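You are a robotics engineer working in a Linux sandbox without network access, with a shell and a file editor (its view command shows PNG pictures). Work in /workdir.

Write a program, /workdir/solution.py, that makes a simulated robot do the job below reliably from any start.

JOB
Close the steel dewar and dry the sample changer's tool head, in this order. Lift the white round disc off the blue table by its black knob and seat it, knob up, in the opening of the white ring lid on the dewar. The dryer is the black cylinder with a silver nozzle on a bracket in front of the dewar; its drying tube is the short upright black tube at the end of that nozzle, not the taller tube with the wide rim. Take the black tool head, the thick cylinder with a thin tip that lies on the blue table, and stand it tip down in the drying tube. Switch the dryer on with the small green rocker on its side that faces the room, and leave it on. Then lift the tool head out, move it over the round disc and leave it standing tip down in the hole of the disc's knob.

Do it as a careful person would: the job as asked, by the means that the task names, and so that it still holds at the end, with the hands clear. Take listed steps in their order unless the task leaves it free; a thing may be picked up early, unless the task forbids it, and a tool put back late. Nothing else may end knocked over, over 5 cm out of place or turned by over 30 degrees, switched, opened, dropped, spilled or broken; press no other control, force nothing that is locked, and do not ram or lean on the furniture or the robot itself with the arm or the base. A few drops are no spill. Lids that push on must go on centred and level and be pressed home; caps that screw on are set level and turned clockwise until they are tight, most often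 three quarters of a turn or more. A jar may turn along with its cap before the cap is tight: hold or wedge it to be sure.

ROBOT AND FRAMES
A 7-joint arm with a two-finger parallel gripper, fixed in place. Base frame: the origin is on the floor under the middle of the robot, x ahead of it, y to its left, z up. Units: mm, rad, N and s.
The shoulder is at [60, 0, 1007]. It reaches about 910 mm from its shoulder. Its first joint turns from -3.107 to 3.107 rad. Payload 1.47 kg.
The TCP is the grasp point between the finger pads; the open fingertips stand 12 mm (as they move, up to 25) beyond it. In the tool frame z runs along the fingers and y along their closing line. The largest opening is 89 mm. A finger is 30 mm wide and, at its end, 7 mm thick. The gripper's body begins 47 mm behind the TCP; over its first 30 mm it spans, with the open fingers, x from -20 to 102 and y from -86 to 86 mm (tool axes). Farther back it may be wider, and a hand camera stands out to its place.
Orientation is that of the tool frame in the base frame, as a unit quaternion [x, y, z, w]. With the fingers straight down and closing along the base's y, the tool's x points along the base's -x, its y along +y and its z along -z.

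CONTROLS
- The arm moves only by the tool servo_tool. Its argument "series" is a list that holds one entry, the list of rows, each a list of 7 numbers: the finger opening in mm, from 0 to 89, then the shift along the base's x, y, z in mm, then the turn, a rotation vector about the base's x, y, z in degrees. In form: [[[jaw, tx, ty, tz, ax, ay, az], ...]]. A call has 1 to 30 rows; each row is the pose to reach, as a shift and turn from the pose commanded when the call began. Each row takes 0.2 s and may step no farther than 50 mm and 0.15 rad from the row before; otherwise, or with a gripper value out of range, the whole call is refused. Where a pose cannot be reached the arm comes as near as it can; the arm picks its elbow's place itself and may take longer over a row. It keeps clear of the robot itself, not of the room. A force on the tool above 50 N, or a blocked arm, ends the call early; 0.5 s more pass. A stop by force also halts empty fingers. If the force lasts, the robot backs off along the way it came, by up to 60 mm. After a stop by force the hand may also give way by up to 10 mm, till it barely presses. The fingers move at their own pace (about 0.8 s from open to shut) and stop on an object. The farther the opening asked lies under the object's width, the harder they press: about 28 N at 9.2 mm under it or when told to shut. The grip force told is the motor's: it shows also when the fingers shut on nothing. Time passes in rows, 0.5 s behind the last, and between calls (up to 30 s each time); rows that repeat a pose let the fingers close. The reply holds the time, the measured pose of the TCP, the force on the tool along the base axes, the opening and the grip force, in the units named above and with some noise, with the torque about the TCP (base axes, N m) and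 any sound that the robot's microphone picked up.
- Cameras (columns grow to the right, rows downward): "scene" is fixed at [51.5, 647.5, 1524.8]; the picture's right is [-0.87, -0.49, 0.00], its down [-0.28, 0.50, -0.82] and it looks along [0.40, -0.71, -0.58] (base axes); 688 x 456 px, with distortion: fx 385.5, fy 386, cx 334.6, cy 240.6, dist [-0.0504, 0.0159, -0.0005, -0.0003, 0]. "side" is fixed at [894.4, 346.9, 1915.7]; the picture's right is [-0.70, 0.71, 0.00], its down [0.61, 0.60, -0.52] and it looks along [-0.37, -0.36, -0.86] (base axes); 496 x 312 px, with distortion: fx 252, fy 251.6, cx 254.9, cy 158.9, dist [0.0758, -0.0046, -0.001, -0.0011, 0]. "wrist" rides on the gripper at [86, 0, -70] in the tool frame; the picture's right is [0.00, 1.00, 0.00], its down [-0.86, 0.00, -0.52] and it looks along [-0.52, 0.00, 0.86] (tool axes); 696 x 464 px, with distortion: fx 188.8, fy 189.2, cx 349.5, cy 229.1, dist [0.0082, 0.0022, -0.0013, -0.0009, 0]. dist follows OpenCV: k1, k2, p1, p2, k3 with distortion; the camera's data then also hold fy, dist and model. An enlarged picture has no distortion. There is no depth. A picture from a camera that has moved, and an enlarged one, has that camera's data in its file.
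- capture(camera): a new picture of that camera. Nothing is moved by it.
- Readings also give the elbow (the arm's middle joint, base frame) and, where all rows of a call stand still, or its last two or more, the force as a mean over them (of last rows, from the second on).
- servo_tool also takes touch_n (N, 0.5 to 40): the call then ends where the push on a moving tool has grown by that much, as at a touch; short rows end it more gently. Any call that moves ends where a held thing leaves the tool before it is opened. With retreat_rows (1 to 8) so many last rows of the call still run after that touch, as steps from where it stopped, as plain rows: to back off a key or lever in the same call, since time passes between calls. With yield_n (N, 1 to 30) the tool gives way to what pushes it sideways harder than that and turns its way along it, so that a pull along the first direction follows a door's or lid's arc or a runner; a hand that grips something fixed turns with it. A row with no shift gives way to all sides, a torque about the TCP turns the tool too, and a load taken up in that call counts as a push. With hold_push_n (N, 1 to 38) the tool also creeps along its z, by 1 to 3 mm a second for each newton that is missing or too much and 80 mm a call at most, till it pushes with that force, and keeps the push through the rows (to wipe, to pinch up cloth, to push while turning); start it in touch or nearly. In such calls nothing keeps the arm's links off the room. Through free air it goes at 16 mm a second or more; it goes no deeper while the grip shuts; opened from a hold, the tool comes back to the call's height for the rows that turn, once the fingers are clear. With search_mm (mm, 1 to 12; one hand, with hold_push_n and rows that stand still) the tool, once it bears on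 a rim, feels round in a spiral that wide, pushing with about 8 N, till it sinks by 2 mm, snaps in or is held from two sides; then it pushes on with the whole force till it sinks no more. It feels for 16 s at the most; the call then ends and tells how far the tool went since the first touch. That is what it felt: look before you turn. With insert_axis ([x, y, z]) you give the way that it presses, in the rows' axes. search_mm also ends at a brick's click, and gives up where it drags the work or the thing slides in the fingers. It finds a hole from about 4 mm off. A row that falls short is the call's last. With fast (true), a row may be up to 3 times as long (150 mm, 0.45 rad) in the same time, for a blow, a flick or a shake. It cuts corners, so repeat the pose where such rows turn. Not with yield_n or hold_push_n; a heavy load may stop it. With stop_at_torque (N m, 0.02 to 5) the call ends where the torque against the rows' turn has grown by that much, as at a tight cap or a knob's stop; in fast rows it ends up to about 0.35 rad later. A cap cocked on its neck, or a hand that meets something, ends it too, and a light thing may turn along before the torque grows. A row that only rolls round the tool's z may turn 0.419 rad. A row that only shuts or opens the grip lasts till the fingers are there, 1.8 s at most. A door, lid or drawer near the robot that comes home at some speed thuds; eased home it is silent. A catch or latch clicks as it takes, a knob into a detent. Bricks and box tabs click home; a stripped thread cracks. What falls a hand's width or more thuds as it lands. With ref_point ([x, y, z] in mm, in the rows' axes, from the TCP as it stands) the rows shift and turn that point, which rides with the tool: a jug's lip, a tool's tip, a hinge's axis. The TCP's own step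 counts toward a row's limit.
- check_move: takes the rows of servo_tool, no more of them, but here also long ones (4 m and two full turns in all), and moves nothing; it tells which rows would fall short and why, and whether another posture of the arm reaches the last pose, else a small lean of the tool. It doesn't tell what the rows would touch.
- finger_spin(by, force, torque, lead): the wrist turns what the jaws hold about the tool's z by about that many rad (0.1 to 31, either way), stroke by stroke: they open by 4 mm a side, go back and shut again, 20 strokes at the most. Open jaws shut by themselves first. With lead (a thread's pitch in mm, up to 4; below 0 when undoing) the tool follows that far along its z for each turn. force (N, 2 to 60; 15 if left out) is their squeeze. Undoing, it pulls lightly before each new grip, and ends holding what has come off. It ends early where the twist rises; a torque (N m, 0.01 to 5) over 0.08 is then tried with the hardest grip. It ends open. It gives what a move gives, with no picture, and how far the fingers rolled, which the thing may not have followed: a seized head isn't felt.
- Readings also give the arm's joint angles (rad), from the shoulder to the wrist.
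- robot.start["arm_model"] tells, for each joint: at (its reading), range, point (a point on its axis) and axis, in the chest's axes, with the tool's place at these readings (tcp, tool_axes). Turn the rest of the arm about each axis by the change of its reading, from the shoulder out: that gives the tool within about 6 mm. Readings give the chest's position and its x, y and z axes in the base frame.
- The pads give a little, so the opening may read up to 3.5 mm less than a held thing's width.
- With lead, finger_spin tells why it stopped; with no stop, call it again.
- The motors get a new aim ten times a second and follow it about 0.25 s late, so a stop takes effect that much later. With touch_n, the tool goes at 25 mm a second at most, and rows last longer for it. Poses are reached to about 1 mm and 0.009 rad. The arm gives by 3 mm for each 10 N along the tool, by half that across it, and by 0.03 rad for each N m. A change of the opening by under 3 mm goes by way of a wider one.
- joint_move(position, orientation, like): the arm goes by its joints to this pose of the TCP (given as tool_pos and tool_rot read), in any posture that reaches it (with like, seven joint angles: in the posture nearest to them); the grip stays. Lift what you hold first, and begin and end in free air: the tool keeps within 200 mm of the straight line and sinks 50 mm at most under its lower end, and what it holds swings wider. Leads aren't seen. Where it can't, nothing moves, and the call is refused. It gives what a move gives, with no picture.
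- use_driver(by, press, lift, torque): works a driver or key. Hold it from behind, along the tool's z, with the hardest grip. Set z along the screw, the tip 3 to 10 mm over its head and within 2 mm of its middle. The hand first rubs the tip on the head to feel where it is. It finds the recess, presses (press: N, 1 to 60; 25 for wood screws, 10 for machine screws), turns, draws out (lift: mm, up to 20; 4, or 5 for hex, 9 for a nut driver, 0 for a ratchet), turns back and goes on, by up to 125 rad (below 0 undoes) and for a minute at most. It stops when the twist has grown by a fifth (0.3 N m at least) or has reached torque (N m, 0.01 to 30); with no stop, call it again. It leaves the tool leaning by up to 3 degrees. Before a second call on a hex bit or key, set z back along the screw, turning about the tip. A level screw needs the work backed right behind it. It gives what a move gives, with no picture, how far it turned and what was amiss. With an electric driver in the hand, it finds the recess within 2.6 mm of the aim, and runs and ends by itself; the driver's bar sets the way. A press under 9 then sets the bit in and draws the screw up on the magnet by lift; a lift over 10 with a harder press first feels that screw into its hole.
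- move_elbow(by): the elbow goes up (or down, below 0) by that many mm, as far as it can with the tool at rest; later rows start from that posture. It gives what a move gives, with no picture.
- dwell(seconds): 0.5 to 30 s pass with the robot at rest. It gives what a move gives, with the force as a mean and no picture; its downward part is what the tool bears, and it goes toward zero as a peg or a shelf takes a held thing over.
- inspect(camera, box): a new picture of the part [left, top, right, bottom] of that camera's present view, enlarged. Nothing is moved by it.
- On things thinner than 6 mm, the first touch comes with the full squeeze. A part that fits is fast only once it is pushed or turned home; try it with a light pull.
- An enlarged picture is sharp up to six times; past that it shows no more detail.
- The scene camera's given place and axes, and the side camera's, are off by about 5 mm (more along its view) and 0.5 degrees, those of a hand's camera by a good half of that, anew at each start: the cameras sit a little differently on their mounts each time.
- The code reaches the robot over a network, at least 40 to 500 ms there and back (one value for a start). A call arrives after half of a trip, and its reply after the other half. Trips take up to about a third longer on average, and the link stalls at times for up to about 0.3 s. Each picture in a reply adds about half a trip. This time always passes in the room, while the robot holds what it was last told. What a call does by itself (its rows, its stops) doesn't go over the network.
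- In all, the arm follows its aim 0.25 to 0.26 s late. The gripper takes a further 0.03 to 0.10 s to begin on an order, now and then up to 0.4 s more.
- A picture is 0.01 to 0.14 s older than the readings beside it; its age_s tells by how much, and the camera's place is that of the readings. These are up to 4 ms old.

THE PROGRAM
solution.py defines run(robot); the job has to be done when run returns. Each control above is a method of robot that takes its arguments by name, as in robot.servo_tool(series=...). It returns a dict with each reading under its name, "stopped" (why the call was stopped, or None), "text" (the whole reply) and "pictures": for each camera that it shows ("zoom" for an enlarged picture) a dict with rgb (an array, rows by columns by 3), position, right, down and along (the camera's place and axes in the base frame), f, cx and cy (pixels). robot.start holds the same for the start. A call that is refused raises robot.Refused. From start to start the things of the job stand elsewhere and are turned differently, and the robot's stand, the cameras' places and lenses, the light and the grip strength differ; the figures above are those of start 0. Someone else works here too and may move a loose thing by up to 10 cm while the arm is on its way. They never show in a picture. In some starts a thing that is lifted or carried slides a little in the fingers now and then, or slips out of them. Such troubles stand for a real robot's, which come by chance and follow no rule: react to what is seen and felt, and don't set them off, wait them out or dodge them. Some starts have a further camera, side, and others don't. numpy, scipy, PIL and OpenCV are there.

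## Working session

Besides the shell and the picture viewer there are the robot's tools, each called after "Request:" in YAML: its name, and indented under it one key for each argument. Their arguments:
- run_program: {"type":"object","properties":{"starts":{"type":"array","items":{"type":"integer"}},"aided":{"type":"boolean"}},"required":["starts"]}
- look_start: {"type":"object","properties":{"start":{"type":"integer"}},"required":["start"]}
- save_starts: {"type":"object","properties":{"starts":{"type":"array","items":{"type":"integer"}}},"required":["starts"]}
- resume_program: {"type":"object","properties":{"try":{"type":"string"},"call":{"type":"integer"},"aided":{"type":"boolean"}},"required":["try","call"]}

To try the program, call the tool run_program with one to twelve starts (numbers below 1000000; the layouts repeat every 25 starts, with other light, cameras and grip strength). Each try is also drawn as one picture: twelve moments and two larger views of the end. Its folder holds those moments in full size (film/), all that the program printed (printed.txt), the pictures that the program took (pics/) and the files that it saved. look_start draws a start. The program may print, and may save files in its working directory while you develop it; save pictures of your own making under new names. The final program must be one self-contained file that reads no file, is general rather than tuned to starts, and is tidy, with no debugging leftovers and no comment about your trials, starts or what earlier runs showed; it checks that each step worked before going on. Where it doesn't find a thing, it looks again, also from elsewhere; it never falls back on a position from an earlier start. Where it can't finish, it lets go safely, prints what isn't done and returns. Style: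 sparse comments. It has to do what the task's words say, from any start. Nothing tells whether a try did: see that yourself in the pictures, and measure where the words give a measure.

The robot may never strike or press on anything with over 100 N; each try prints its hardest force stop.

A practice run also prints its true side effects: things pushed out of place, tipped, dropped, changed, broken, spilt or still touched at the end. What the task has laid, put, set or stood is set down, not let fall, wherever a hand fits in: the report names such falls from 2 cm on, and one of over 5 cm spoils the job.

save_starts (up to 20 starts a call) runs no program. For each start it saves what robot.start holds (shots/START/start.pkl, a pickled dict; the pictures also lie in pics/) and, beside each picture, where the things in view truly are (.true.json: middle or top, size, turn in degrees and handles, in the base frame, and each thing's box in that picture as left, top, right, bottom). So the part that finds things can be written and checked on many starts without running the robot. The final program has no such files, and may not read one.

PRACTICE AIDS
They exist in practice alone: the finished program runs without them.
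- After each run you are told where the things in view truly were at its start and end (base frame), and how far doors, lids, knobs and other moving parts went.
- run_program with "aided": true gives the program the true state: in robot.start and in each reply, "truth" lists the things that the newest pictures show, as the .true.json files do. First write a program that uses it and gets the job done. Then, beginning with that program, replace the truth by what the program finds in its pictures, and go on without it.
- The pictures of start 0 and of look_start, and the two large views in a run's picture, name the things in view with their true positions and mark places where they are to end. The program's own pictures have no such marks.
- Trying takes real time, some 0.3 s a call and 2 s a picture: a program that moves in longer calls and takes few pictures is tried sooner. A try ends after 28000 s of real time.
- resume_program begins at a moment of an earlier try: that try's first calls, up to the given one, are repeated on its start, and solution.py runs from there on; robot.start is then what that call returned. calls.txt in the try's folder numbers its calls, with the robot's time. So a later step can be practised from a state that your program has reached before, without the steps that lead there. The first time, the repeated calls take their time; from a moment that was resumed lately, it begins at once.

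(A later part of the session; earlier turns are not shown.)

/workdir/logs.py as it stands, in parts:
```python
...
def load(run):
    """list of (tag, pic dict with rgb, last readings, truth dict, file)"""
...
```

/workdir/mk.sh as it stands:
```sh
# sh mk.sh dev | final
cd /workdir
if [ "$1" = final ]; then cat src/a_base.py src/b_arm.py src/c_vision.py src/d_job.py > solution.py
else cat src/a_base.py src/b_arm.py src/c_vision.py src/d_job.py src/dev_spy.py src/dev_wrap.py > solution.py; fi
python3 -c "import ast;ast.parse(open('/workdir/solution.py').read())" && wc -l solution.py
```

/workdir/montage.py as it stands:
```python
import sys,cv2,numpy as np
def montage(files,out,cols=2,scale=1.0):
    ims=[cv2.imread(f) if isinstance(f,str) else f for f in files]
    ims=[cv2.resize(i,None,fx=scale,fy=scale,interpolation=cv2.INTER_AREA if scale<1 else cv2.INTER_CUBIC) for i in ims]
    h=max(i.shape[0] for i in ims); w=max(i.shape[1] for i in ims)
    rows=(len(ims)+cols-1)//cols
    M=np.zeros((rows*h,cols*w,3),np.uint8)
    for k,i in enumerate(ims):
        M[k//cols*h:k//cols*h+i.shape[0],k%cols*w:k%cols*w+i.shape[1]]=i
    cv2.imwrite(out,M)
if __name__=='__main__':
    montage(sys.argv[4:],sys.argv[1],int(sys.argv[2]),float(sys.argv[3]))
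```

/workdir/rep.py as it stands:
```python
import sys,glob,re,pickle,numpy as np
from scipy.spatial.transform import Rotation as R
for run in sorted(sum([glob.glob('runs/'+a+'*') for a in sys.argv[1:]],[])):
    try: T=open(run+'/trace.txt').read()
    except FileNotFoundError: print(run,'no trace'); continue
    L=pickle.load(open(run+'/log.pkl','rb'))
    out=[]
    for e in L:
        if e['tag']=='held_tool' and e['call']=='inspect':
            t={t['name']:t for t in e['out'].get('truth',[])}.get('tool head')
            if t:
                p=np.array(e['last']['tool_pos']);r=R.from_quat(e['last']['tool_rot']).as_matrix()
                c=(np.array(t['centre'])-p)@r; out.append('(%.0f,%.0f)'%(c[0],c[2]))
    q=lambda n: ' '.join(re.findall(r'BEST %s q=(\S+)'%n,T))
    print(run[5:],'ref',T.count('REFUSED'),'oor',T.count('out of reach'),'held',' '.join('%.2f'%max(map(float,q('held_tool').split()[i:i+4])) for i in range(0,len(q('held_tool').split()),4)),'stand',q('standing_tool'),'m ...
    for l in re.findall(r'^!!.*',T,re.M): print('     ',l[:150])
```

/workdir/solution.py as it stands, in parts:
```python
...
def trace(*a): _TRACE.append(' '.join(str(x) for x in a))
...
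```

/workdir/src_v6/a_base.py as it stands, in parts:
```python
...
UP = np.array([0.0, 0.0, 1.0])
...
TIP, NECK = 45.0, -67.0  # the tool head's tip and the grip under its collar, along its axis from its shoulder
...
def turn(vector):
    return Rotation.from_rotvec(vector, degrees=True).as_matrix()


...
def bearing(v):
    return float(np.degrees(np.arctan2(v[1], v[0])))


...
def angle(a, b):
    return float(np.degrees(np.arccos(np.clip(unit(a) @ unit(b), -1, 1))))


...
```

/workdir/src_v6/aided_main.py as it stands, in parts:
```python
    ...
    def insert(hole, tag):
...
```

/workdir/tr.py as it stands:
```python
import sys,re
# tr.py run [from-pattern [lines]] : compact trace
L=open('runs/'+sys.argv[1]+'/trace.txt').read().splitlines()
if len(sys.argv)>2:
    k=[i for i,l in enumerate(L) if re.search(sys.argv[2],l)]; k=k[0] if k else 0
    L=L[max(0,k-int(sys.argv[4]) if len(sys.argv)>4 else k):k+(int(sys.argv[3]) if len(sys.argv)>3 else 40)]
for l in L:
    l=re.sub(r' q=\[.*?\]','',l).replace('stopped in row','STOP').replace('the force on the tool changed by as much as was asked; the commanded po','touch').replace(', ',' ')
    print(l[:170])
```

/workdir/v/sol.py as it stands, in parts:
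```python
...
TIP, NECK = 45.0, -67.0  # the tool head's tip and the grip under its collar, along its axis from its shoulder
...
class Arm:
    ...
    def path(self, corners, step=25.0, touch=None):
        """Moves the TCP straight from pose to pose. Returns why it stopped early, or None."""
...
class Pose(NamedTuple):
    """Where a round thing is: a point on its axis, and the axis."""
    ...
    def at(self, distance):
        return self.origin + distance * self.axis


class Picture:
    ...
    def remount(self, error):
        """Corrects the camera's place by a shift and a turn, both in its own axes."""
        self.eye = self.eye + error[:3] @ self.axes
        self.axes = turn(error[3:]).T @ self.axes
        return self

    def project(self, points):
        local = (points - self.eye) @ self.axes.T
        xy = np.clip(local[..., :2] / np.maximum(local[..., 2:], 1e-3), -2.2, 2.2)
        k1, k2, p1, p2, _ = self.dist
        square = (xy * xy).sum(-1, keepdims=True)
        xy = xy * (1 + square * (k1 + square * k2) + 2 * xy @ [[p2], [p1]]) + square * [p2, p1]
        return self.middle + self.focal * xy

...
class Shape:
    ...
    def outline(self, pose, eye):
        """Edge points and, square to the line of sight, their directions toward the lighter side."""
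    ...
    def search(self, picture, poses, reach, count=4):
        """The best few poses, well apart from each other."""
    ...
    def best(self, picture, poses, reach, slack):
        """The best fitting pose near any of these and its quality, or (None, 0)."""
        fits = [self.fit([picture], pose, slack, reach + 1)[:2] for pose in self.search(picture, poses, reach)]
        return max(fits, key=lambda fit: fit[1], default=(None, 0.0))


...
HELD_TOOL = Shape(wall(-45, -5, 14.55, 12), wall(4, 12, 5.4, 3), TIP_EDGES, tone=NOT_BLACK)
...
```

View /workdir/v/m.png

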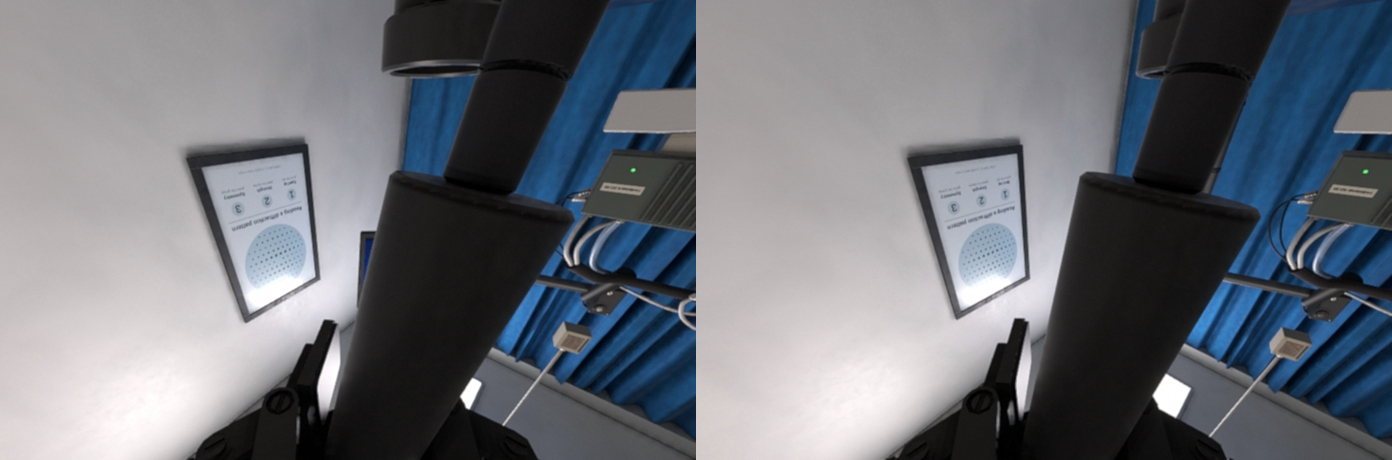

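```bash
cd /workdir && sh mk.sh final && cp solution.py v/sol.py && sh mk.sh dev && cat > t48.py <<'EOF'
import sys,glob,pickle,re; sys.path.insert(0,'v')
from sol import *
def pic(e):
    d=dict(e['pics']['zoom']); d['rgb']=cv2.imdecode(d['png'],1); return Picture(d)
def cases(pattern, tags=('held_tool',)):
    for run in sorted(glob.glob('runs/'+pattern+'*')):
        try: L=pickle.load(open(run+'/log.pkl','rb')); T=open(run+'/trace.txt').read()
        except FileNotFoundError: continue
        m=re.search(r'CAL \[.*?\] (\[.*?\])',T)
        if not m: continue
        err=np.array(eval(m.group(1)))
        for k,e in enumerate(L):
            if e['tag'] in tags and e['call']=='inspect':
                P=pic(e).remount(err); pos=np.array(e['last']['tool_pos']); rot=Rotation.from_quat(e['last']['tool_rot']).as_matrix()
                t={t['name']:t for t in e['out'].get('truth',[])}.get('tool head')
                P.eye,P.axes=(P.eye-pos)@rot,P.axes@rot
                yield run[5:],k,P,(None if t is None else (np.array(t['centre'])-pos)@rot),e['last']['opening'],rot,t
def draw(P,shape,pose,name):
    im=np.ascontiguousarray(P.rgb[...,::-1]).clip(0,255).astype(np.uint8)
    for x,y in P.project(shape.outline(pose,P.eye)[0]): cv2.circle(im,(int(x),int(y)),2,(0,0,255),-1)
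    cv2.imwrite(name,im)
if __name__=='__main__':
    n=0
    for run,k,P,c,o,rot,t in cases('055_start27'):
        fits=[]
        for deepest in (-40, -22, -4, 14):
            slant, level, side, depth = np.mgrid[40:104:3, -24:10:4, -4:5:4, deepest:deepest + 18:3].reshape(4, -1)
            axes = np.c_[np.sin(np.radians(slant)), 0 * slant, np.cos(np.radians(slant))]
            poses = Pose(np.c_[0 * side, side, depth] - (NECK + level)[:, None] * axes, axes)
            fits.append(HELD_TOOL.best(P, poses, 2.5, (20, 20, 10, 10)))
        p,q=max(fits,key=lambda f:f[1])
        print(run,k,c.round(1),o,q,p.origin.round(1),p.axis.round(2),p.at(-48.5).round(1),P.middle,P.focal,P.eye.round(1))
        draw(P,HELD_TOOL,p,'v/o%d.png'%n); n+=1
EOF
python3 t48.py; python3 montage.py v/m.png 2 1.0 v/o1.png v/o2.png
```

```text
965 solution.py
1038 solution.py
055_start27 62 [18.6 -1.1  9.7] 29.3 0.9827586206896551 [62.7 -0.2 30. ] [ 0.94 -0.    0.34] [17.1 -0.1 13.3] [349.7 291.3] [245.6 245.6] [ 89.3  -3.7 -72.5]
055_start27 73 [ 34.7   8.3 -31.3] 34.8 0.4679802955665025 [ 84.3  -1.2 -47.4] [ 0.99  0.   -0.14] [ 36.3  -1.3 -40.5] [349.7 291.3] [245.6 245.6] [ 88.2  -3.4 -72.1]
055_start27 78 [ 34.4   7.6 -30.6] 31.9 0.41871921182266014 [ 93.2   6.8 -28.7] [0.99 0.02 0.13] [ 45.1   5.9 -34.9] [349.7 291.3] [245.6 245.6] [ 88.4  -3.7 -72.6]
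055_start27 83 [ 34.3   8.4 -30.4] 31.9 0.4926108374384237 [ 58.8   3.3 -44.6] [ 0.99  0.07 -0.09] [ 10.6  -0.1 -40.2] [349.7 291.3] [245.6 245.6] [ 88.4  -3.3 -72.4]
055_start27 88 [ 34.7   7.5 -30.9] 31.9 0.4679802955665025 [ 86.9   1.5 -43.5] [ 1.   0.  -0.1] [ 38.7   1.4 -38.7] [349.7 291.3] [245.6 245.6] [ 88.2  -3.6 -72.3]
055_start27 93 [ 34.4   8.1 -30.4] 31.9 0.41871921182266014 [ 92.8   7.3 -28.6] [0.99 0.02 0.12] [ 44.7   6.2 -34.5] [349.7 291.3] [245.6 245.6] [ 88.   -3.3 -72.3]
055_start27 98 [ 34.8   7.4 -30.4] 31.9 0.44334975369458135 [ 86.4  -2.5 -48.4] [ 0.99 -0.   -0.15] [ 38.5  -2.3 -41.2] [349.7 291.3] [245.6 245.6] [ 88.3  -3.6 -72.3]
055_start27 103 [ 34.6   7.2 -30.4] 31.9 0.5665024630541873 [ 86.1  -1.9 -47.6] [ 0.98 -0.04 -0.19] [ 38.5   0.2 -38.5] [349.7 291.3] [245.6 245.6] [ 88.1  -3.7 -72.4]
055_start27 108 [ 34.6   7.7 -30.6] 31.9 0.4679802955665025 [ 86.   -3.3 -49.2] [ 0.98 -0.05 -0.2 ] [ 38.6  -0.6 -39.6] [349.7 291.3] [245.6 245.6] [ 88.2  -3.7 -72.4]
055_start27 113 [ 34.6   7.9 -30.8] 31.9 0.5418719211822661 [ 82.3   0.2 -44.1] [ 0.99 -0.02 -0.16] [ 34.4   1.4 -36.3] [349.7 291.3] [245.6 245.6] [ 88.5  -3.7 -72. ]
055_start27 118 [ 34.7   7.6 -30.7] 31.9 0.4926108374384237 [ 81.7   0.6 -44. ] [ 0.98  0.01 -0.18] [ 34.    0.3 -35.2] [349.7 291.3] [245.6 245.6] [ 88.   -3.9 -72. ]
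```

View /workdir/v/m.png

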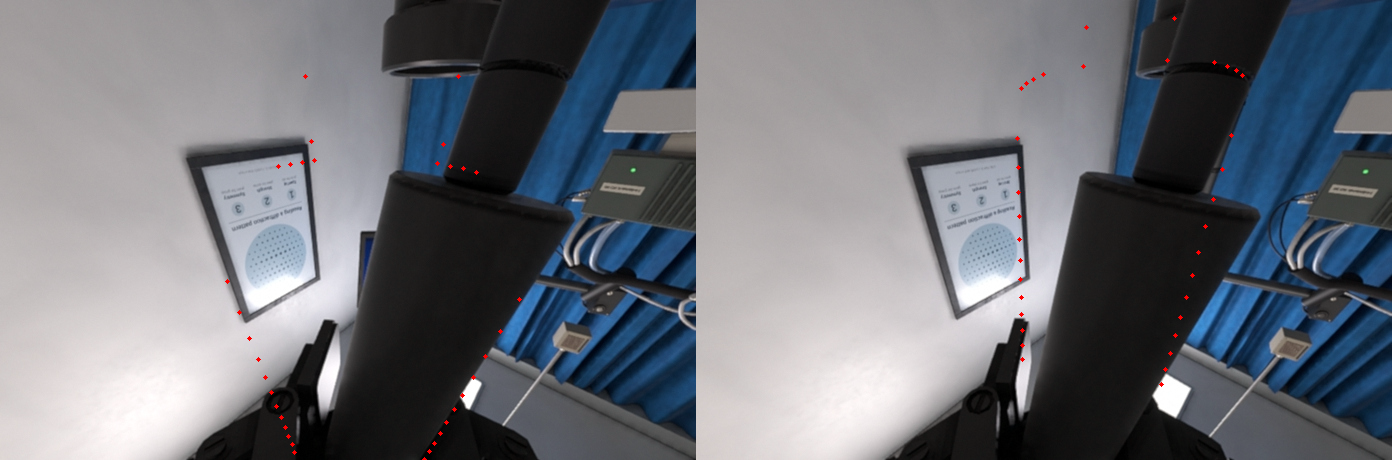

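```bash
cd /workdir && cat > t49.py <<'EOF'
from t48 import *
import time
from multiprocessing import Pool
def held(P, yaws):
    fits=[]
    for deepest in (-40, -22, -4, 14):
        slant, level, side, depth = np.mgrid[40:104:3, -24:10:4, -4:5:4, deepest:deepest + 18:3].reshape(4, -1)
        O,A=[],[]
        for yaw in yaws:
            axes = np.c_[np.sin(np.radians(slant)), 0 * slant, np.cos(np.radians(slant))]@turn(yaw*UP).T
            O.append(np.c_[0 * side, side, depth] - (NECK + level)[:, None] * axes);A.append(axes)
        fits.append(HELD_TOOL.best(P, Pose(np.vstack(O),np.vstack(A)), 2.5, (20, 20, 10, 10)))
    return max(fits,key=lambda f:f[1])
def work(c):
    run,k,P,c,o,rot,t=c
    s='%s %d o=%.1f true %s'%(run,k,o,None if c is None else c.round(0))
    for yaws in ((0,),(-14,-7,0,7,14)):
        t0=time.process_time();p,q=held(P,yaws)
        s+=' | q=%.2f'%q+('' if p is None else ' %s sl %.0f yaw %.0f'%(p.at(-47.2).round(0),angle(p.axis,UP),bearing(p.axis)))+' %.1fs'%(time.process_time()-t0)
    return s
if __name__=='__main__':
    cv2.setNumThreads(1)
    C=[c for pat in sys.argv[1:] for c in cases(pat)]
    with Pool(4) as p:
        for s in p.imap(work,C): print(s)
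EOF
nproc; ls runs | tail -70 | tr '\n' ' '; OMP_NUM_THREADS=1 python3 t49.py 055
```

```text
2
041_start22 041_start3 042_start10 042_start19 042_start3 042_start4 043_start10 043_start12 043_start19 043_start22 043_start24 043_start3 044_start11 044_start12 044_start19 044_start22 044_start24 044_start3 045_start13 045_start15 046_start0 046_start10 046_start15 046_start18 046_start19 046_start3 046_start4 046_start8 047_start13 047_start14 047_start16 047_start17 047_start20 047_start21 048_start14 048_start17 048_start19 049_start13 050_start0 050_start15 050_start18 050_start20 050_start3 050_start6 051_start13 051_start14 051_start17 051_start6 052_start0 052_start14 052_start18 052_start19 053_start13 053_start17 053_start2 053_start7 054_start13 054_start17 054_start2 054_start7 055_start25 055_start27 055_start28 055_start33 055_start35 055_start36 055_start37 055_start39 055_start44 055_start47 055_start25 61 o=29.4 true [19. -1. 10.] | q=0.98 [18. -1. 14.] sl 70 yaw 0 1.9s | q=0.98 [18. -1. 14.] sl 70 yaw 0 5.2s
055_start25 71 o=29.4 true [24. -1.  7.] | q=1.00 [23.  1.  9.] sl 67 yaw -0 1.7s | q=1.00 [23.  1.  9.] sl 67 yaw -0 5.5s
055_start25 116 o=28.8 true [24. -1.  5.] | q=0.86 [24.  0.  6.] sl 67 yaw -0 1.8s | q=0.86 [24.  0.  6.] sl 67 yaw -0 5.3s
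055_start27 62 o=29.3 true [19. -1. 10.] | q=0.98 [18. -0. 14.] sl 70 yaw -0 2.0s | q=0.98 [18. -0. 14.] sl 70 yaw -0 5.2s
055_start27 73 o=34.8 true [ 35.   8. -31.] | q=0.47 [ 38.  -1. -41.] sl 98 yaw 0 1.3s | q=0.88 [ 34.   9. -27.] sl 90 yaw 10 5.2s
055_start27 78 o=31.9 true [ 34.   8. -31.] | q=0.42 [ 46.   6. -35.] sl 83 yaw 1 1.2s | q=0.96 [ 35.   9. -27.] sl 90 yaw 9 5.2s
055_start27 83 o=31.9 true [ 34.   8. -30.] | q=0.49 [ 12.  -0. -40.] sl 95 yaw 4 1.2s | q=0.99 [ 35.   9. -27.] sl 90 yaw 9 5.2s
055_start27 88 o=31.9 true [ 35.   8. -31.] | q=0.47 [ 40.   1. -39.] sl 96 yaw 0 1.2s | q=0.95 [ 33.   9. -27.] sl 91 yaw 9 5.3s
055_start27 93 o=31.9 true [ 34.   8. -30.] | q=0.42 [ 46.   6. -34.] sl 83 yaw 1 1.2s | q=1.00 [ 33.   9. -26.] sl 91 yaw 9 5.2s
055_start27 98 o=31.9 true [ 35.   7. -30.] | q=0.44 [ 40.  -2. -41.] sl 99 yaw -0 1.2s | q=0.99 [ 35.   9. -27.] sl 90 yaw 9 5.1s
055_start27 103 o=31.9 true [ 35.   7. -30.] | q=0.57 [ 40.   0. -39.] sl 101 yaw -3 1.3s | q=0.96 [ 35.   9. -27.] sl 90 yaw 9 5.1s
055_start27 108 o=31.9 true [ 35.   8. -31.] | q=0.47 [ 40.  -1. -40.] sl 101 yaw -3 1.1s | q=1.00 [ 33.   9. -27.] sl 91 yaw 9 5.1s
055_start27 113 o=31.9 true [ 35.   8. -31.] | q=0.54 [ 36.   1. -37.] sl 99 yaw -1 1.2s | q=0.99 [ 35.   9. -26.] sl 90 yaw 9 4.7s
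055_start27 118 o=31.9 true [ 35.   8. -31.] | q=0.49 [ 35.   0. -35.] sl 100 yaw 0 1.2s | q=0.95 [ 33.   8. -26.] sl 91 yaw 9 4.9s
055_start28 107 o=29.2 true [19. -0. 10.] | q=0.97 [18. -0. 14.] sl 70 yaw 1 1.5s | q=0.97 [18. -0. 14.] sl 70 yaw 1 4.8s
055_start33 84 o=29.3 true [20. -0.  8.] | q=0.98 [20. -0. 11.] sl 70 yaw 0 1.6s | q=0.98 [20. -0. 11.] sl 70 yaw 0 4.4s
055_start33 95 o=29.3 true [23. -1.  9.] | q=0.93 [22.  1. 11.] sl 65 yaw 0 1.3s | q=0.93 [22.  1. 11.] sl 65 yaw 0 4.4s
055_start33 140 o=28.7 true [19. -1.  3.] | q=0.91 [18. -0.  6.] sl 71 yaw 1 1.4s | q=0.91 [18. -0.  6.] sl 71 yaw 1 4.3s
055_start35 97 o=29.2 true [18. -1.  9.] | q=0.98 [19. -0. 13.] sl 70 yaw 0 1.5s | q=0.98 [19. -0. 13.] sl 70 yaw 0 4.2s
055_start35 107 o=29.2 true [22. -1. 11.] | q=0.91 [20.  1. 12.] sl 58 yaw 0 1.4s | q=0.91 [20.  1. 12.] sl 58 yaw 0 4.3s
055_start35 152 o=28.9 true [19. -1.  3.] | q=0.98 [18.  1.  8.] sl 72 yaw 0 1.2s | q=0.98 [18.  1.  8.] sl 72 yaw 0 3.8s
055_start35 180 o=28.8 true [20. -1.  2.] | q=0.95 [19.  1.  5.] sl 71 yaw -0 1.1s | q=0.95 [19.  1.  5.] sl 71 yaw -0 3.9s
055_start36 85 o=29.2 true [20. -1.  9.] | q=0.98 [19.  0. 13.] sl 70 yaw 0 1.1s | q=0.98 [19.  0. 13.] sl 70 yaw 0 3.8s
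055_start36 95 o=29.2 true [23. -0. 10.] | q=0.98 [21.  0. 13.] sl 63 yaw -0 1.1s | q=0.98 [21.  0. 13.] sl 63 yaw -0 3.9s
055_start36 140 o=28.7 true [21. -1.  3.] | q=0.79 [19.  0.  6.] sl 61 yaw -0 1.2s | q=0.79 [19.  0.  6.] sl 61 yaw -0 4.1s
055_start37 61 o=29.3 true [18. -1.  9.] | q=0.98 [18. -0. 13.] sl 70 yaw 0 1.2s | q=0.98 [18. -0. 13.] sl 70 yaw 0 4.1s
055_start37 71 o=29.3 true [19. -1. 10.] | q=0.93 [17.  1. 12.] sl 69 yaw -0 1.2s | q=0.93 [17.  1. 12.] sl 69 yaw -0 4.1s
055_start37 116 o=29.0 true [19. -1.  4.] | q=0.91 [18.  1.  8.] sl 71 yaw -0 1.2s | q=0.91 [18.  1.  8.] sl 71 yaw -0 4.2s
055_start39 62 o=29.3 true [20. -1.  8.] | q=0.97 [18.  0. 12.] sl 70 yaw 0 1.2s | q=0.97 [18.  0. 12.] sl 70 yaw 0 4.1s
055_start39 73 o=29.3 true [20. -1.  8.] | q=0.93 [18. -0. 11.] sl 69 yaw -0 1.2s | q=0.93 [18. -0. 11.] sl 69 yaw -0 4.1s
055_start39 118 o=29.2 true [18. -1.  4.] | q=0.79 [17.  1.  8.] sl 71 yaw -0 1.2s | q=0.79 [17.  1.  8.] sl 71 yaw -0 4.1s
055_start39 129 o=29.2 true [18. -0.  3.] | q=0.86 [18. -0.  6.] sl 70 yaw 0 1.2s | q=0.86 [18. -0.  6.] sl 70 yaw 0 4.1s
055_start44 64 o=29.9 true [17. -2. 26.] | q=1.00 [15. -1. 29.] sl 67 yaw 1 1.2s | q=1.00 [15. -1. 29.] sl 67 yaw 1 4.5s
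055_start44 85 o=29.4 true [20. -1. 10.] | q=0.98 [18. -1. 13.] sl 70 yaw 0 1.2s | q=0.98 [18. -1. 13.] sl 70 yaw 0 4.4s
055_start44 96 o=29.4 true [ 30.   0. -26.] | q=0.99 [ 29.  -0. -22.] sl 86 yaw 0 1.2s | q=0.99 [ 29.  -0. -22.] sl 86 yaw 0 4.6s
055_start44 141 o=28.6 true [26. -1.  4.] | q=0.93 [23. -0.  6.] sl 67 yaw 0 1.3s | q=0.91 [23. -0.  6.] sl 67 yaw 0 4.5s
055_start47 62 o=29.4 true [19. -1. 10.] | q=0.98 [19. -1. 14.] sl 70 yaw 0 1.2s | q=0.98 [19. -1. 14.] sl 70 yaw 0 4.3s
055_start47 73 o=29.4 true [18. -1. 10.] | q=0.97 [19.  0. 12.] sl 69 yaw 0 1.3s | q=0.97 [19.  0. 12.] sl 69 yaw 0 4.3s
055_start47 118 o=29.0 true [19. -0.  2.] | q=0.91 [18.  0.  7.] sl 72 yaw -0 1.2s | q=0.91 [18.  0.  7.] sl 72 yaw -0 4.4s
055_start47 129 o=29.0 true [18. -1.  3.] | q=0.83 [20.  0.  4.] sl 68 yaw 0 1.2s | q=0.83 [20.  0.  4.] sl 68 yaw 0 4.4s
```

```bash
cd /workdir && python3 tr.py 055_start28 roll_tool 40 8 | cut -c1-200; ls runs/055_start28 runs/055_start28/film; cat layouts.py | head -30; cat shots/3/pics/*scene.true.json | python3 -c "
import json,sys
d=json.load(sys.stdin)
for t in (d if isinstance(d,list) else d.get('things',d)): print(t)"
```

```text
      BEST measure q=0.68 [32.8 804.3 815.5] tilt 82.8 az 77
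#99 servo t=223 p=[13.5 725.2 886.7] F=[-0.1 -0.3 -0.3] o=88.6  
#100 servo t=226 p=[17.7 739.0 830.4] F=[-1.1 0.4 0.9] o=88.6  
#101 inspect measure-head | round disc [490.0 328.0 1023.0] t0 y70.0 | tool head [21.0 760.0 825.0] t83 y-45.0
      BEST measure q=0.74 [32.4 804.9 815.4] tilt 82.8 az 77
#102 servo t=228 p=[17.6 739.1 830.5] F=[-0.8 0.3 0.8] o=29.2  
#103 servo t=229 p=[18.2 739.5 835.7] F=[-0.2 0.9 -4.2] o=29.2  
#104 dwell t=230 p=[18.1 739.7 837.7] F=[0.1 0.0 -4.6] o=29.2  
>> roll_tool
#105 servo t=233 p=[66.7 770.0 844.5] F=[-0.1 -0.3 -4.8] o=29.2  
#106 dwell t=234 p=[67.2 769.9 844.7] F=[-0.5 0.2 -4.6] o=29.2  
#107 inspect held_tool | round disc [490.0 328.0 1023.0] t0 y70.0 | tool head [71.0 791.0 841.0] t87 y-139.0
      BEST held_tool q=0.97 [62.6 0.6 29.7] tilt 70.5 az 1
      BEST held_tool q=0.97 [62.6 0.6 29.6] tilt 70.4 az 1
      BEST held_tool q=0.97 [62.6 0.6 29.7] tilt 70.5 az 1
      BEST held_tool q=0.97 [62.6 0.6 29.8] tilt 70.6 az 1
#108 joint t=238 p=[67.4 769.6 855.6] F=[1.0 0.1 -4.7] o=29.2  
#109 joint t=241 p=[68.0 769.7 879.3] F=[-0.7 1.1 -4.4] o=29.2  
#110 joint t=243 p=[67.2 770.1 941.1] F=[-0.4 0.1 0.1] o=22.0  
>> carry_tool
#111 joint t=245 p=[67.5 769.1 937.4] F=[0.7 0.3 0.0] o=0.0 the held thing left the tool; the commanded pose is now the measured one ['heard: thud thud']
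!! stand_tool after call 111: a move was stopped: the held thing left the tool; the commanded pose is now the measured one
>> recover
#112 dwell t=247 p=[67.5 769.1 937.6] F=[-0.2 0.0 -0.1] o=0.0  
#113 servo t=249 p=[68.0 770.0 937.5] F=[1.6 0.8 -0.3] o=88.7  
#114 servo t=251 p=[96.9 728.0 938.6] F=[0.6 -0.2 -0.6] o=88.7  
>> stand_tool
>> take_lying_tool
>> locate
#115 servo t=255 p=[96.4 729.1 1160.3] F=[-0.1 0.9 -0.4] o=88.7  
#116 joint t=258 p=[36.7 708.8 1116.1] F=[1.3 -0.3 0.6] o=88.7  
#117 capture locate | round disc [490.0 328.0 1023.0] t0 y70.0 | tool head [-375.0 710.0 18.0] t83 y-28.0
#118 inspect measure-head | round disc [490.0 328.0 1023.0] t0 y70.0 | tool head [-375.0 710.0 18.0] t83 y-28.0
      BEST measure q=0.23 [66.9 614.9 816.0] tilt 83.0 az 135
#119 inspect measure-head | round disc [490.0 328.0 1023.0] t0 y70.0 | tool head [-375.0 710.0 18.0] t83 y-28.0
      BEST measure q=0.00
#120 inspect measure-head | round disc [490.0 328.0 1023.0] t0 y70.0 | tool head [-375.0 710.0 18.0] t83 y-28.0
      BEST measure q=0.28 [292.7 820.1 816.1] tilt 83.0 az -156
#121 inspect measure-head | round disc [490.0 328.0 1023.0] t0 y70.0 | tool head [-375.0 710.0 18.0] t83 y-28.0
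      BEST measure q=0.00
#122 joint t=270 p=[34.6 661.8 1115.3] F=[0.2 0.0 0.0] o=88.7  
#123 capture locate | round disc [490.0 328.0 1023.0] t0 y70.0 | tool head [-375.0 710.0 18.0] t83 y-28.0
#124 inspect measure-head | round disc [490.0 328.0 1023.0] t0 y70.0 | tool head [-375.0 710.0 18.0] t83 y-28.0
      BEST measure q=0.00
#125 inspect measure-head | round disc [490.0 328.0 1023.0] t0 y70.0 | tool head [-375.0 710.0 18.0] t83 y-28.0
      BEST measure q=0.00
#126 inspect measure-head | round disc [490.0 328.0 1023.0] t0 y70.0 | tool head [-375.0 710.0 18.0] t83 y-28.0
      BEST measure q=0.00
runs/055_start28:
calls.txt
film
film.png
log.pkl
pics
printed.txt
solution.py
trace.txt

runs/055_start28/film:
00_0s.png
01_43s.png
02_80s.png
03_127s.png
04_203s.png
05_295s.png
06_418s.png
07_584s.png
08_807s.png
09_946s.png
10_1112s.png
11_1248s.png
import pickle,json,glob,numpy as np
def layout(s):
    S=pickle.load(open(f'shots/{s}/start.pkl','rb'))
    T={}
    for f in glob.glob(f'shots/{s}/pics/*.true.json'):
        d=json.load(open(f)); d=d if isinstance(d,list) else d.get('things',d)
        for t in d: T[t['name']]=t
    L=T.get('ring lid') or T['ring lid seat']; lid=np.array(L.get('centre') or L['top'],float); yaw=L['yaw']+90
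    return S,T,lid,yaw
if __name__=='__main__':
    for s in range(25):
        S,T,lid,yaw=layout(s); print(s,lid[:2],yaw,T.get('tool head',{}).get('centre'),np.round(S['chest position']))
{'name': 'round disc', 'centre': [284.0, 557.0, 815.0], 'size': [190.0, 190.0, 31.0], 'yaw': -121.0, 'tilt': 0, 'foot_top_z': [800.0, 831.0], 'box': [342, 224, 407, 286]}
{'name': 'ring lid seat', 'top': [493.0, 326.0, 1008.0], 'size': [192.0, 192.0], 'yaw': -45.0}
{'name': 'tool head', 'centre': [21.0, 760.0, 825.0], 'size': [66.0, 57.0, 185.0], 'yaw': -45.0, 'tilt': 83, 'foot_top_z': [776.0, 873.0], 'box': [244, 246, 285, 305]}
{'name': 'drying tube', 'top': [593.0, -119.0, 882.0], 'size': [29.0, 29.0], 'yaw': -45.0}
{'name': 'dryer switch', 'centre': [456.0, -36.0, 863.0], 'handles': [[454.0, -38.0, 862.0]], 'moves': 'turns', 'axis': [0.71, -0.71, 0.0], 'pivot': [457.0, -34.0, 863.0], 'now': 12.0, 'shut_open': [12.0, -12.0], 'box': [600, 351, 612, 356]}
{'name': 'disc port', 'top': [284.0, 557.0, 786.0], 'size': [21.0, 21.0], 'yaw': -121.0}
{'name': 'ring lid', 'centre': [493.0, 326.0, 1005.0], 'size': [316.0, 316.0, 26.0], 'yaw': -45.0, 'tilt': 0, 'foot_top_z': [992.0, 1018.0], 'box': [454, 166, 601, 302]}
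```

```bash
cd /workdir && python3 montage.py v/m.png 2 1.0 runs/055_start28/film/04_203s.png runs/055_start28/film/05_295s.png
```

```text
(no output)
```

View /workdir/v/m.png

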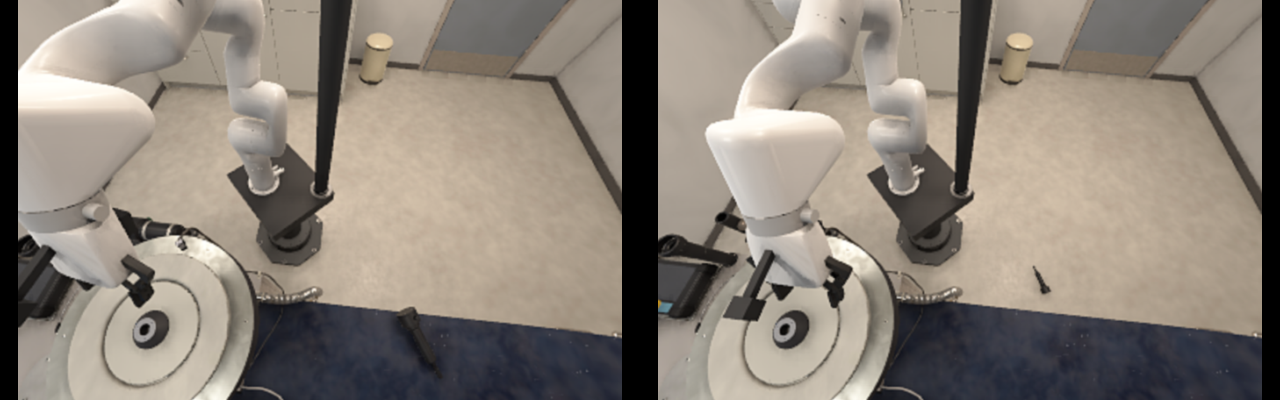

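```bash
cd /workdir && for s in 39 47; do python3 tr.py 055_start$s '^!! stand_tool' 26 18 | cut -c1-190 | grep -v BEST; echo; done
```

```text
#114 joint t=226 p=[581.9 -159.9 1200.0] F=[-0.2 0.1 -3.5] o=29.2  
#115 joint t=229 p=[526.8 290.9 1200.0] F=[0.7 1.2 -4.0] o=29.2  
#116 joint t=231 p=[544.0 263.8 1204.1] F=[0.6 0.1 -4.3] o=29.2  
>> insert_tool
#117 dwell t=232 p=[543.8 263.8 1204.0] F=[0.2 -0.4 -4.7] o=29.2  
#118 inspect held_tool | round disc [528.0 290.0 1023.0] t0 y-70.0 | tool head [548.0 267.0 1186.0] t24 y61.0
#119 servo t=237 p=[506.7 260.6 1156.2] F=[0.2 0.2 -5.0] o=29.2  
#120 dwell t=238 p=[506.8 260.9 1156.4] F=[0.5 0.3 -3.8] o=29.2  
#121 inspect still_holds | round disc [528.0 290.0 1023.0] t0 y-70.0 | tool head [510.0 263.0 1138.0] t21 y63.0
      STILL q=0.74
#122 servo t=240 p=[511.9 267.5 1143.7] F=[-1.6 -0.3 -2.5] o=29.2 STOP 3: touchs 
#123 dwell t=241 p=[511.9 267.4 1143.7] F=[-0.3 0.1 -3.7] o=29.2  
#124 inspect still_holds | round disc [529.0 291.0 1023.0] t0 y-70.0 | tool head [514.0 269.0 1125.0] t18 y63.0
      STILL q=0.79
!! stand_tool after call 124: the tool head's tip missed the hole
>> recover
#125 dwell t=242 p=[512.0 267.4 1143.9] F=[0.8 -0.2 -3.6] o=29.2  
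>> stand_tool
>> carry_tool
#126 joint t=245 p=[511.6 267.1 1158.6] F=[0.6 0.2 -4.2] o=29.2  
#127 joint t=247 p=[515.0 310.4 1204.4] F=[-0.2 1.1 -4.7] o=29.2  
>> insert_tool
#128 dwell t=248 p=[515.0 310.0 1204.1] F=[-0.2 0.0 -3.9] o=29.2  
#129 inspect held_tool | round disc [529.0 291.0 1023.0] t0 y-70.0 | tool head [518.0 314.0 1186.0] t24 y66.0
#130 servo t=253 p=[500.1 253.6 1150.7] F=[-0.7 -0.5 -3.9] o=29.2  
#131 dwell t=254 p=[500.1 253.9 1151.0] F=[-0.4 -0.2 -3.9] o=29.2  
#132 inspect still_holds | round disc [529.0 291.0 1023.0] t0 y-70.0 | tool head [503.0 256.0 1133.0] t21 y63.0
      STILL q=0.88
#133 servo t=256 p=[509.1 266.5 1133.4] F=[0.4 0.2 -3.9] o=29.2  
#134 dwell t=257 p=[509.1 266.3 1133.8] F=[-0.3 -0.5 -3.6] o=29.2  
#135 inspect still_holds | round disc [528.0 290.0 1023.0] t0 y-70.0 | tool head [511.0 267.0 1115.0] t16 y63.0
      STILL q=0.66
#136 servo t=261 p=[524.8 286.3 1105.3] F=[-0.6 1.0 -0.3] o=29.2 STOP 16: touch 
>> release_tool
#137 servo t=263 p=[525.3 285.1 1104.2] F=[0.4 0.6 0.1] o=88.5  
#138 servo t=264 p=[516.8 271.9 1104.3] F=[0.2 0.0 -0.3] o=88.5  

#114 joint t=271 p=[581.8 -159.0 1200.2] F=[0.6 -0.3 -4.4] o=29.0  
#115 joint t=275 p=[527.6 292.6 1199.3] F=[-0.5 -0.2 -4.6] o=29.0  
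#116 joint t=277 p=[544.1 265.8 1203.7] F=[1.2 0.1 -4.2] o=29.0  
>> insert_tool
#117 dwell t=278 p=[544.3 265.5 1203.8] F=[1.6 -0.6 -4.7] o=29.0  
#118 inspect held_tool | round disc [528.0 290.0 1023.0] t0 y-119.0 | tool head [547.0 268.0 1185.0] t24 y61.0
#119 servo t=284 p=[500.0 254.7 1154.6] F=[-0.6 -0.3 -4.6] o=29.0  
#120 dwell t=285 p=[500.2 254.8 1154.5] F=[0.6 -0.9 -3.9] o=29.0  
#121 inspect still_holds | round disc [528.0 290.0 1023.0] t0 y-119.0 | tool head [502.0 256.0 1136.0] t18 y64.0
      STILL q=0.71
#122 servo t=288 p=[505.4 261.8 1147.7] F=[-0.1 0.6 -1.6] o=29.0 STOP 4: touchs 
#123 dwell t=289 p=[504.9 261.3 1147.6] F=[0.8 0.6 0.7] o=29.0  
#124 inspect still_holds | round disc [528.0 290.0 1023.0] t0 y-119.0 | tool head [506.0 261.0 1129.0] t15 y64.0
      STILL q=0.74
!! stand_tool after call 124: the tool head's tip missed the hole
>> recover
#125 dwell t=292 p=[504.8 261.1 1147.7] F=[0.6 0.4 2.4] o=29.0  
>> stand_tool
>> carry_tool
#126 joint t=295 p=[505.0 260.6 1164.0] F=[-0.9 -0.5 -4.0] o=29.0  
#127 joint t=299 p=[515.0 311.8 1204.0] F=[-0.6 0.1 -3.3] o=29.0  
>> insert_tool
#128 dwell t=300 p=[515.1 311.8 1204.0] F=[0.3 -0.9 -3.6] o=29.0  
#129 inspect held_tool | round disc [528.0 290.0 1023.0] t0 y-119.0 | tool head [518.0 315.0 1186.0] t24 y67.0
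#130 servo t=307 p=[501.5 255.7 1153.8] F=[0.2 -0.7 -4.0] o=29.0  
#131 dwell t=309 p=[501.5 255.7 1153.8] F=[0.4 0.2 -5.2] o=29.0  
#132 inspect still_holds | round disc [528.0 290.0 1023.0] t0 y-119.0 | tool head [503.0 257.0 1135.0] t19 y64.0
      STILL q=0.79
#133 servo t=311 p=[511.9 269.5 1136.4] F=[-0.6 0.7 -4.7] o=29.0  
#134 dwell t=313 p=[511.9 269.5 1136.5] F=[-0.8 -0.7 -4.7] o=29.0  
#135 inspect still_holds | round disc [528.0 290.0 1023.0] t0 y-119.0 | tool head [513.0 269.0 1117.0] t13 y64.0
      STILL q=0.52
#136 servo t=318 p=[528.8 291.6 1105.3] F=[-0.5 1.3 -0.9] o=29.0 STOP 16: touch 
>> release_tool
#137 servo t=319 p=[527.7 290.8 1104.6] F=[0.2 0.2 0.0] o=88.8  
#138 servo t=321 p=[517.6 277.8 1105.2] F=[0.4 0.6 0.8] o=88.8  
```

```bash
cd /workdir && grep -A4 "^#118\|^#129" runs/055_start39/trace.txt runs/055_start47/trace.txt -h | cut -c1-100; cat > t50.py <<'EOF'
from t49 import *
n=0
for pat in ('055_start39','055_start47'):
  for run,k,P,c,o,rot,t in cases(pat):
    if k<110: continue
    p,q=held(P,(0,))
    print(run,k,q,p.origin.round(1),p.at(TIP).round(1),angle(p.axis,UP))
    draw(P,HELD_TOOL,p,'v/o%d.png'%n); n+=1
EOF
python3 t50.py; python3 montage.py v/m.png 4 0.9 v/o0.png v/o1.png v/o2.png v/o3.png
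```

```text
#118 inspect held_tool | round disc [528.0, 290.0, 1023.0] t0 y-70.0 | tool head [548.0, 267.0, 1186
      BEST held_tool q=0.79 [62.0, 0.3, 22.9] tilt 70.8 az -0
      BEST held_tool q=0.72 [62.2, -0.3, 18.3] tilt 67.6 az 1
      BEST held_tool q=0.81 [63.5, 0.3, 20.0] tilt 78.5 az 0
      BEST held_tool q=0.76 [59.3, 0.3, 19.7] tilt 77.9 az 0
--
#129 inspect held_tool | round disc [529.0, 291.0, 1023.0] t0 y-70.0 | tool head [518.0, 314.0, 1186
      BEST held_tool q=0.86 [62.2, 0.0, 22.1] tilt 70.4 az 0
      BEST held_tool q=0.86 [62.2, 0.0, 22.1] tilt 70.5 az 0
      BEST held_tool q=0.86 [62.2, 0.0, 22.1] tilt 70.5 az 0
      BEST held_tool q=0.86 [62.2, 0.0, 22.2] tilt 70.5 az 0
--
#118 inspect held_tool | round disc [528.0, 290.0, 1023.0] t0 y-119.0 | tool head [547.0, 268.0, 118
      BEST held_tool q=0.78 [64.4, 0.2, 24.0] tilt 68.2 az -0
      BEST held_tool q=0.78 [64.2, 0.2, 23.8] tilt 68.6 az -0
      BEST held_tool q=0.76 [64.2, 0.2, 23.8] tilt 68.8 az -0
      BEST held_tool q=0.76 [64.2, 0.2, 23.8] tilt 68.9 az -0
--
#129 inspect held_tool | round disc [528.0, 290.0, 1023.0] t0 y-119.0 | tool head [518.0, 315.0, 118
      BEST held_tool q=0.84 [63.8, 0.2, 22.3] tilt 68.1 az 0
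      BEST held_tool q=0.83 [63.8, 0.2, 22.3] tilt 68.0 az 0
      BEST held_tool q=0.84 [63.8, 0.2, 22.4] tilt 68.2 az 0
      BEST held_tool q=0.84 [63.8, 0.2, 22.4] tilt 68.2 az 0
055_start39 118 0.7931034482758621 [62.   0.3 23.2] [104.6   0.   37.8] 70.97922836287833
055_start39 129 0.8620689655172413 [62.2  0.  22.1] [104.6   0.2  37.2] 70.4242846210886
055_start47 118 0.9137931034482759 [62.6  0.2 21.7] [ 1.055e+02 -1.000e-01  3.550e+01] 72.22442385121086
055_start47 129 0.8275862068965517 [63.8  0.2 22.1] [105.6   0.3  39. ] 67.96968173977076
```

View /workdir/v/m.png

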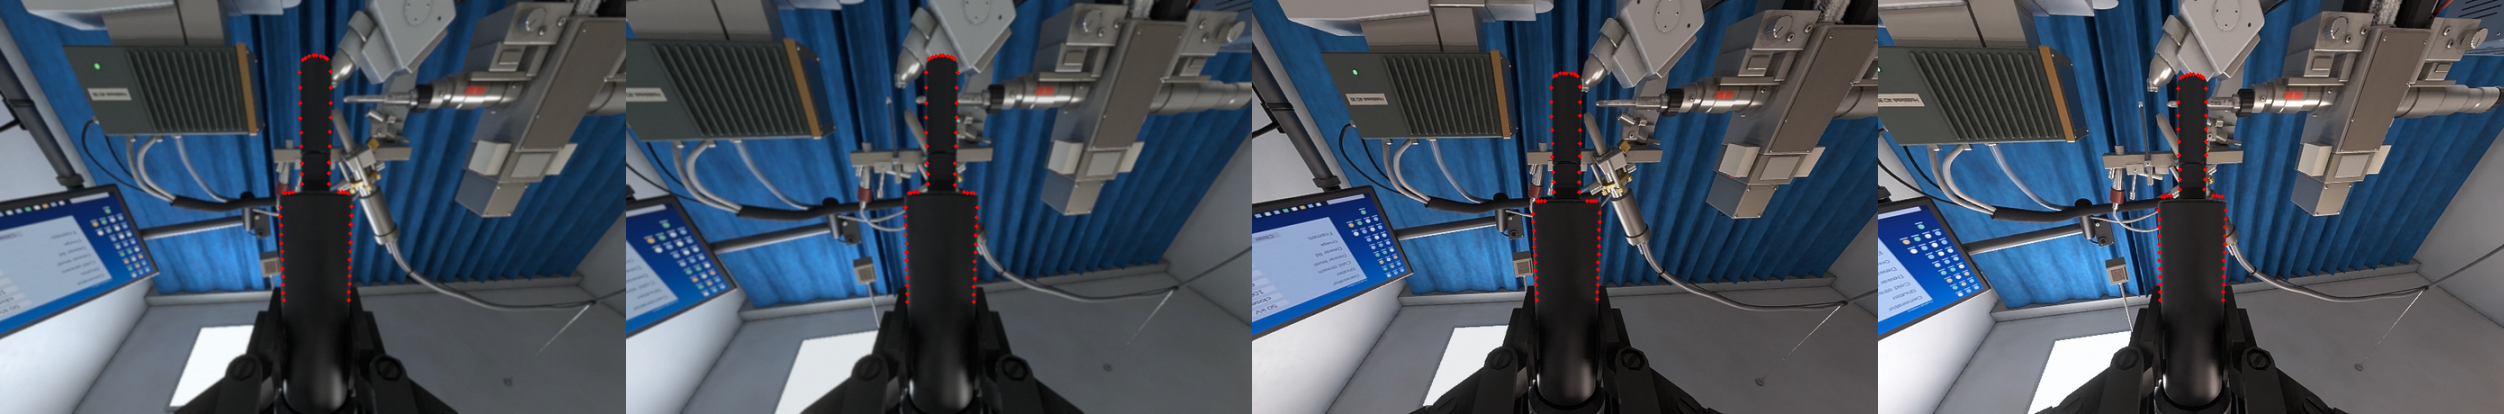

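```bash
cd /workdir && python3 rep.py 055; grep -n "inspect standing_tool" -A1 runs/055_start35/trace.txt | cut -c1-160
```

```text
055_start25 ref 0 oor 0 held 0.98 1.00 0.86 stand 0.84 0.84 0.83 meas min 0.71 (19,10) (24,7) (24,5)
055_start27 ref 0 oor 0 held 0.98 0.62 0.47 0.47 0.44 0.39 0.42 0.57 0.42 0.49 0.54 stand  meas min 0.76 (19,10) (35,-31) (34,-31) (34,-30) (35,-31) (34,-30) (35,-30) (35,-30) (35,-31) (35,-31) (35,-31)
      !! stand_tool after call 73: the tool head is not seen in the fingers
      !! stand_tool after call 78: the tool head is not seen in the fingers
      !! stand_tool after call 83: the tool head is not seen in the fingers
      !! stand_tool after call 88: the tool head is not seen in the fingers
      !! stand_tool after call 93: the tool head is not seen in the fingers
      !! stand_tool after call 98: the tool head is not seen in the fingers
      !! stand_tool after call 103: the tool head is not seen in the fingers
      !! stand_tool after call 108: the tool head is not seen in the fingers
      !! stand_tool after call 113: the tool head is not seen in the fingers
      !! stand_tool after call 118: the tool head is not seen in the fingers
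055_start28 ref 0 oor 0 held 0.97 stand  meas min 0.00 (19,10)
      !! seat_disc after call 35: a move was stopped: stopped in row 14: the held thing left the tool; the commanded pose is now the measured one
      !! seat_disc after call 57: a move was stopped: stopped in row 9: the held thing left the tool; the commanded pose is now the measured one
      !! stand_tool after call 111: a move was stopped: the held thing left the tool; the commanded pose is now the measured one
      !! stand_tool after call 166: the tool head is not to be found
      !! stand_tool after call 223: the tool head is not to be found
      !! stand_tool after call 280: the tool head is not to be found
      !! stand_tool after call 337: the tool head is not to be found
      !! stand_tool after call 394: the tool head is not to be found
      !! stand_tool after call 451: the tool head is not to be found
      !! stand_tool after call 508: the tool head is not to be found
      !! stand_tool after call 565: the tool head is not to be found
      !! stand_tool after call 622: the tool head is not to be found
055_start33 ref 0 oor 0 held 0.98 0.93 0.93 stand 0.80 0.86 0.83 meas min 0.65 (20,8) (23,9) (19,3)
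      !! seat_disc after call 35: a move was stopped: stopped in row 11: the held thing left the tool; the commanded pose is now the measured one
055_start35 ref 0 oor 0 held 0.98 0.91 0.97 0.93 stand 0.89 0.86 0.58 0.69 0.81 meas min 0.00 (18,9) (22,11) (19,3) (20,2)
      !! seat_disc after call 29: the knob is not between the fingers
      !! seat_disc after call 48: the knob slid in the fingers
      !! stand_tool after call 165: the tool head does not stand in the hole
055_start36 ref 0 oor 0 held 0.98 1.00 0.79 stand 0.88 0.88 0.73 meas min 0.74 (20,9) (23,10) (21,3)
      !! seat_disc after call 36: the knob slid in the fingers
055_start37 ref 0 oor 0 held 0.98 0.93 0.88 stand 0.83 0.84 0.80 meas min 0.68 (18,9) (19,10) (19,4)
055_start39 ref 0 oor 0 held 0.97 0.93 0.81 0.86 stand 0.83 0.84 0.77 meas min 0.68 (20,8) (20,8) (18,4) (18,3)
      !! stand_tool after call 124: the tool head's tip missed the hole
055_start44 ref 0 oor 0 held 1.00 0.98 0.99 0.93 stand 0.89 0.91 0.73 meas min 0.65 (17,26) (20,10) (30,-26) (26,4)
      !! stand_tool after call 66: the tool head slid toward the fingertips
055_start47 ref 0 oor 0 held 0.98 0.97 0.78 0.84 stand 0.86 0.86 0.73 meas min 0.70 (19,10) (18,10) (19,2) (18,3)
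      !! stand_tool after call 124: the tool head's tip missed the hole
174:#120 inspect standing_tool | round disc [682.0, -168.0, 1023.0] t0 y5.0 | tool head [431.0, -552.0, 975.0] t0 y-25.0
175-      BEST standing_tool q=0.89 [435.2, -552.9, 926.6] tilt 1.0 az -41
--
200:#140 inspect standing_tool | round disc [682.0, -168.0, 1023.0] t0 y5.0 | tool head [431.0, -552.0, 975.0] t0 y-25.0
201-      BEST standing_tool q=0.86 [435.6, -553.1, 927.3] tilt 1.3 az -43
--
236:#165 inspect standing_tool | round disc [682.0, -168.0, 1023.0] t0 y5.0 | tool head [676.0, -169.0, 1086.0] t0 y16.0
237-      BEST standing_tool q=0.58 [678.3, -167.4, 1038.4] tilt 0.2 az 130
--
246:#170 inspect standing_tool | round disc [682.0, -168.0, 1023.0] t0 y5.0 | tool head [676.0, -169.0, 1086.0] t0 y16.0
247-      BEST standing_tool q=0.69 [683.3, -168.1, 1038.6] tilt 2.2 az -5
--
280:#193 inspect standing_tool | round disc [681.0, -168.0, 1023.0] t0 y5.0 | tool head [678.0, -170.0, 1086.0] t0 y16.0
281-      BEST standing_tool q=0.81 [681.2, -168.6, 1039.2] tilt 0.1 az 141
```

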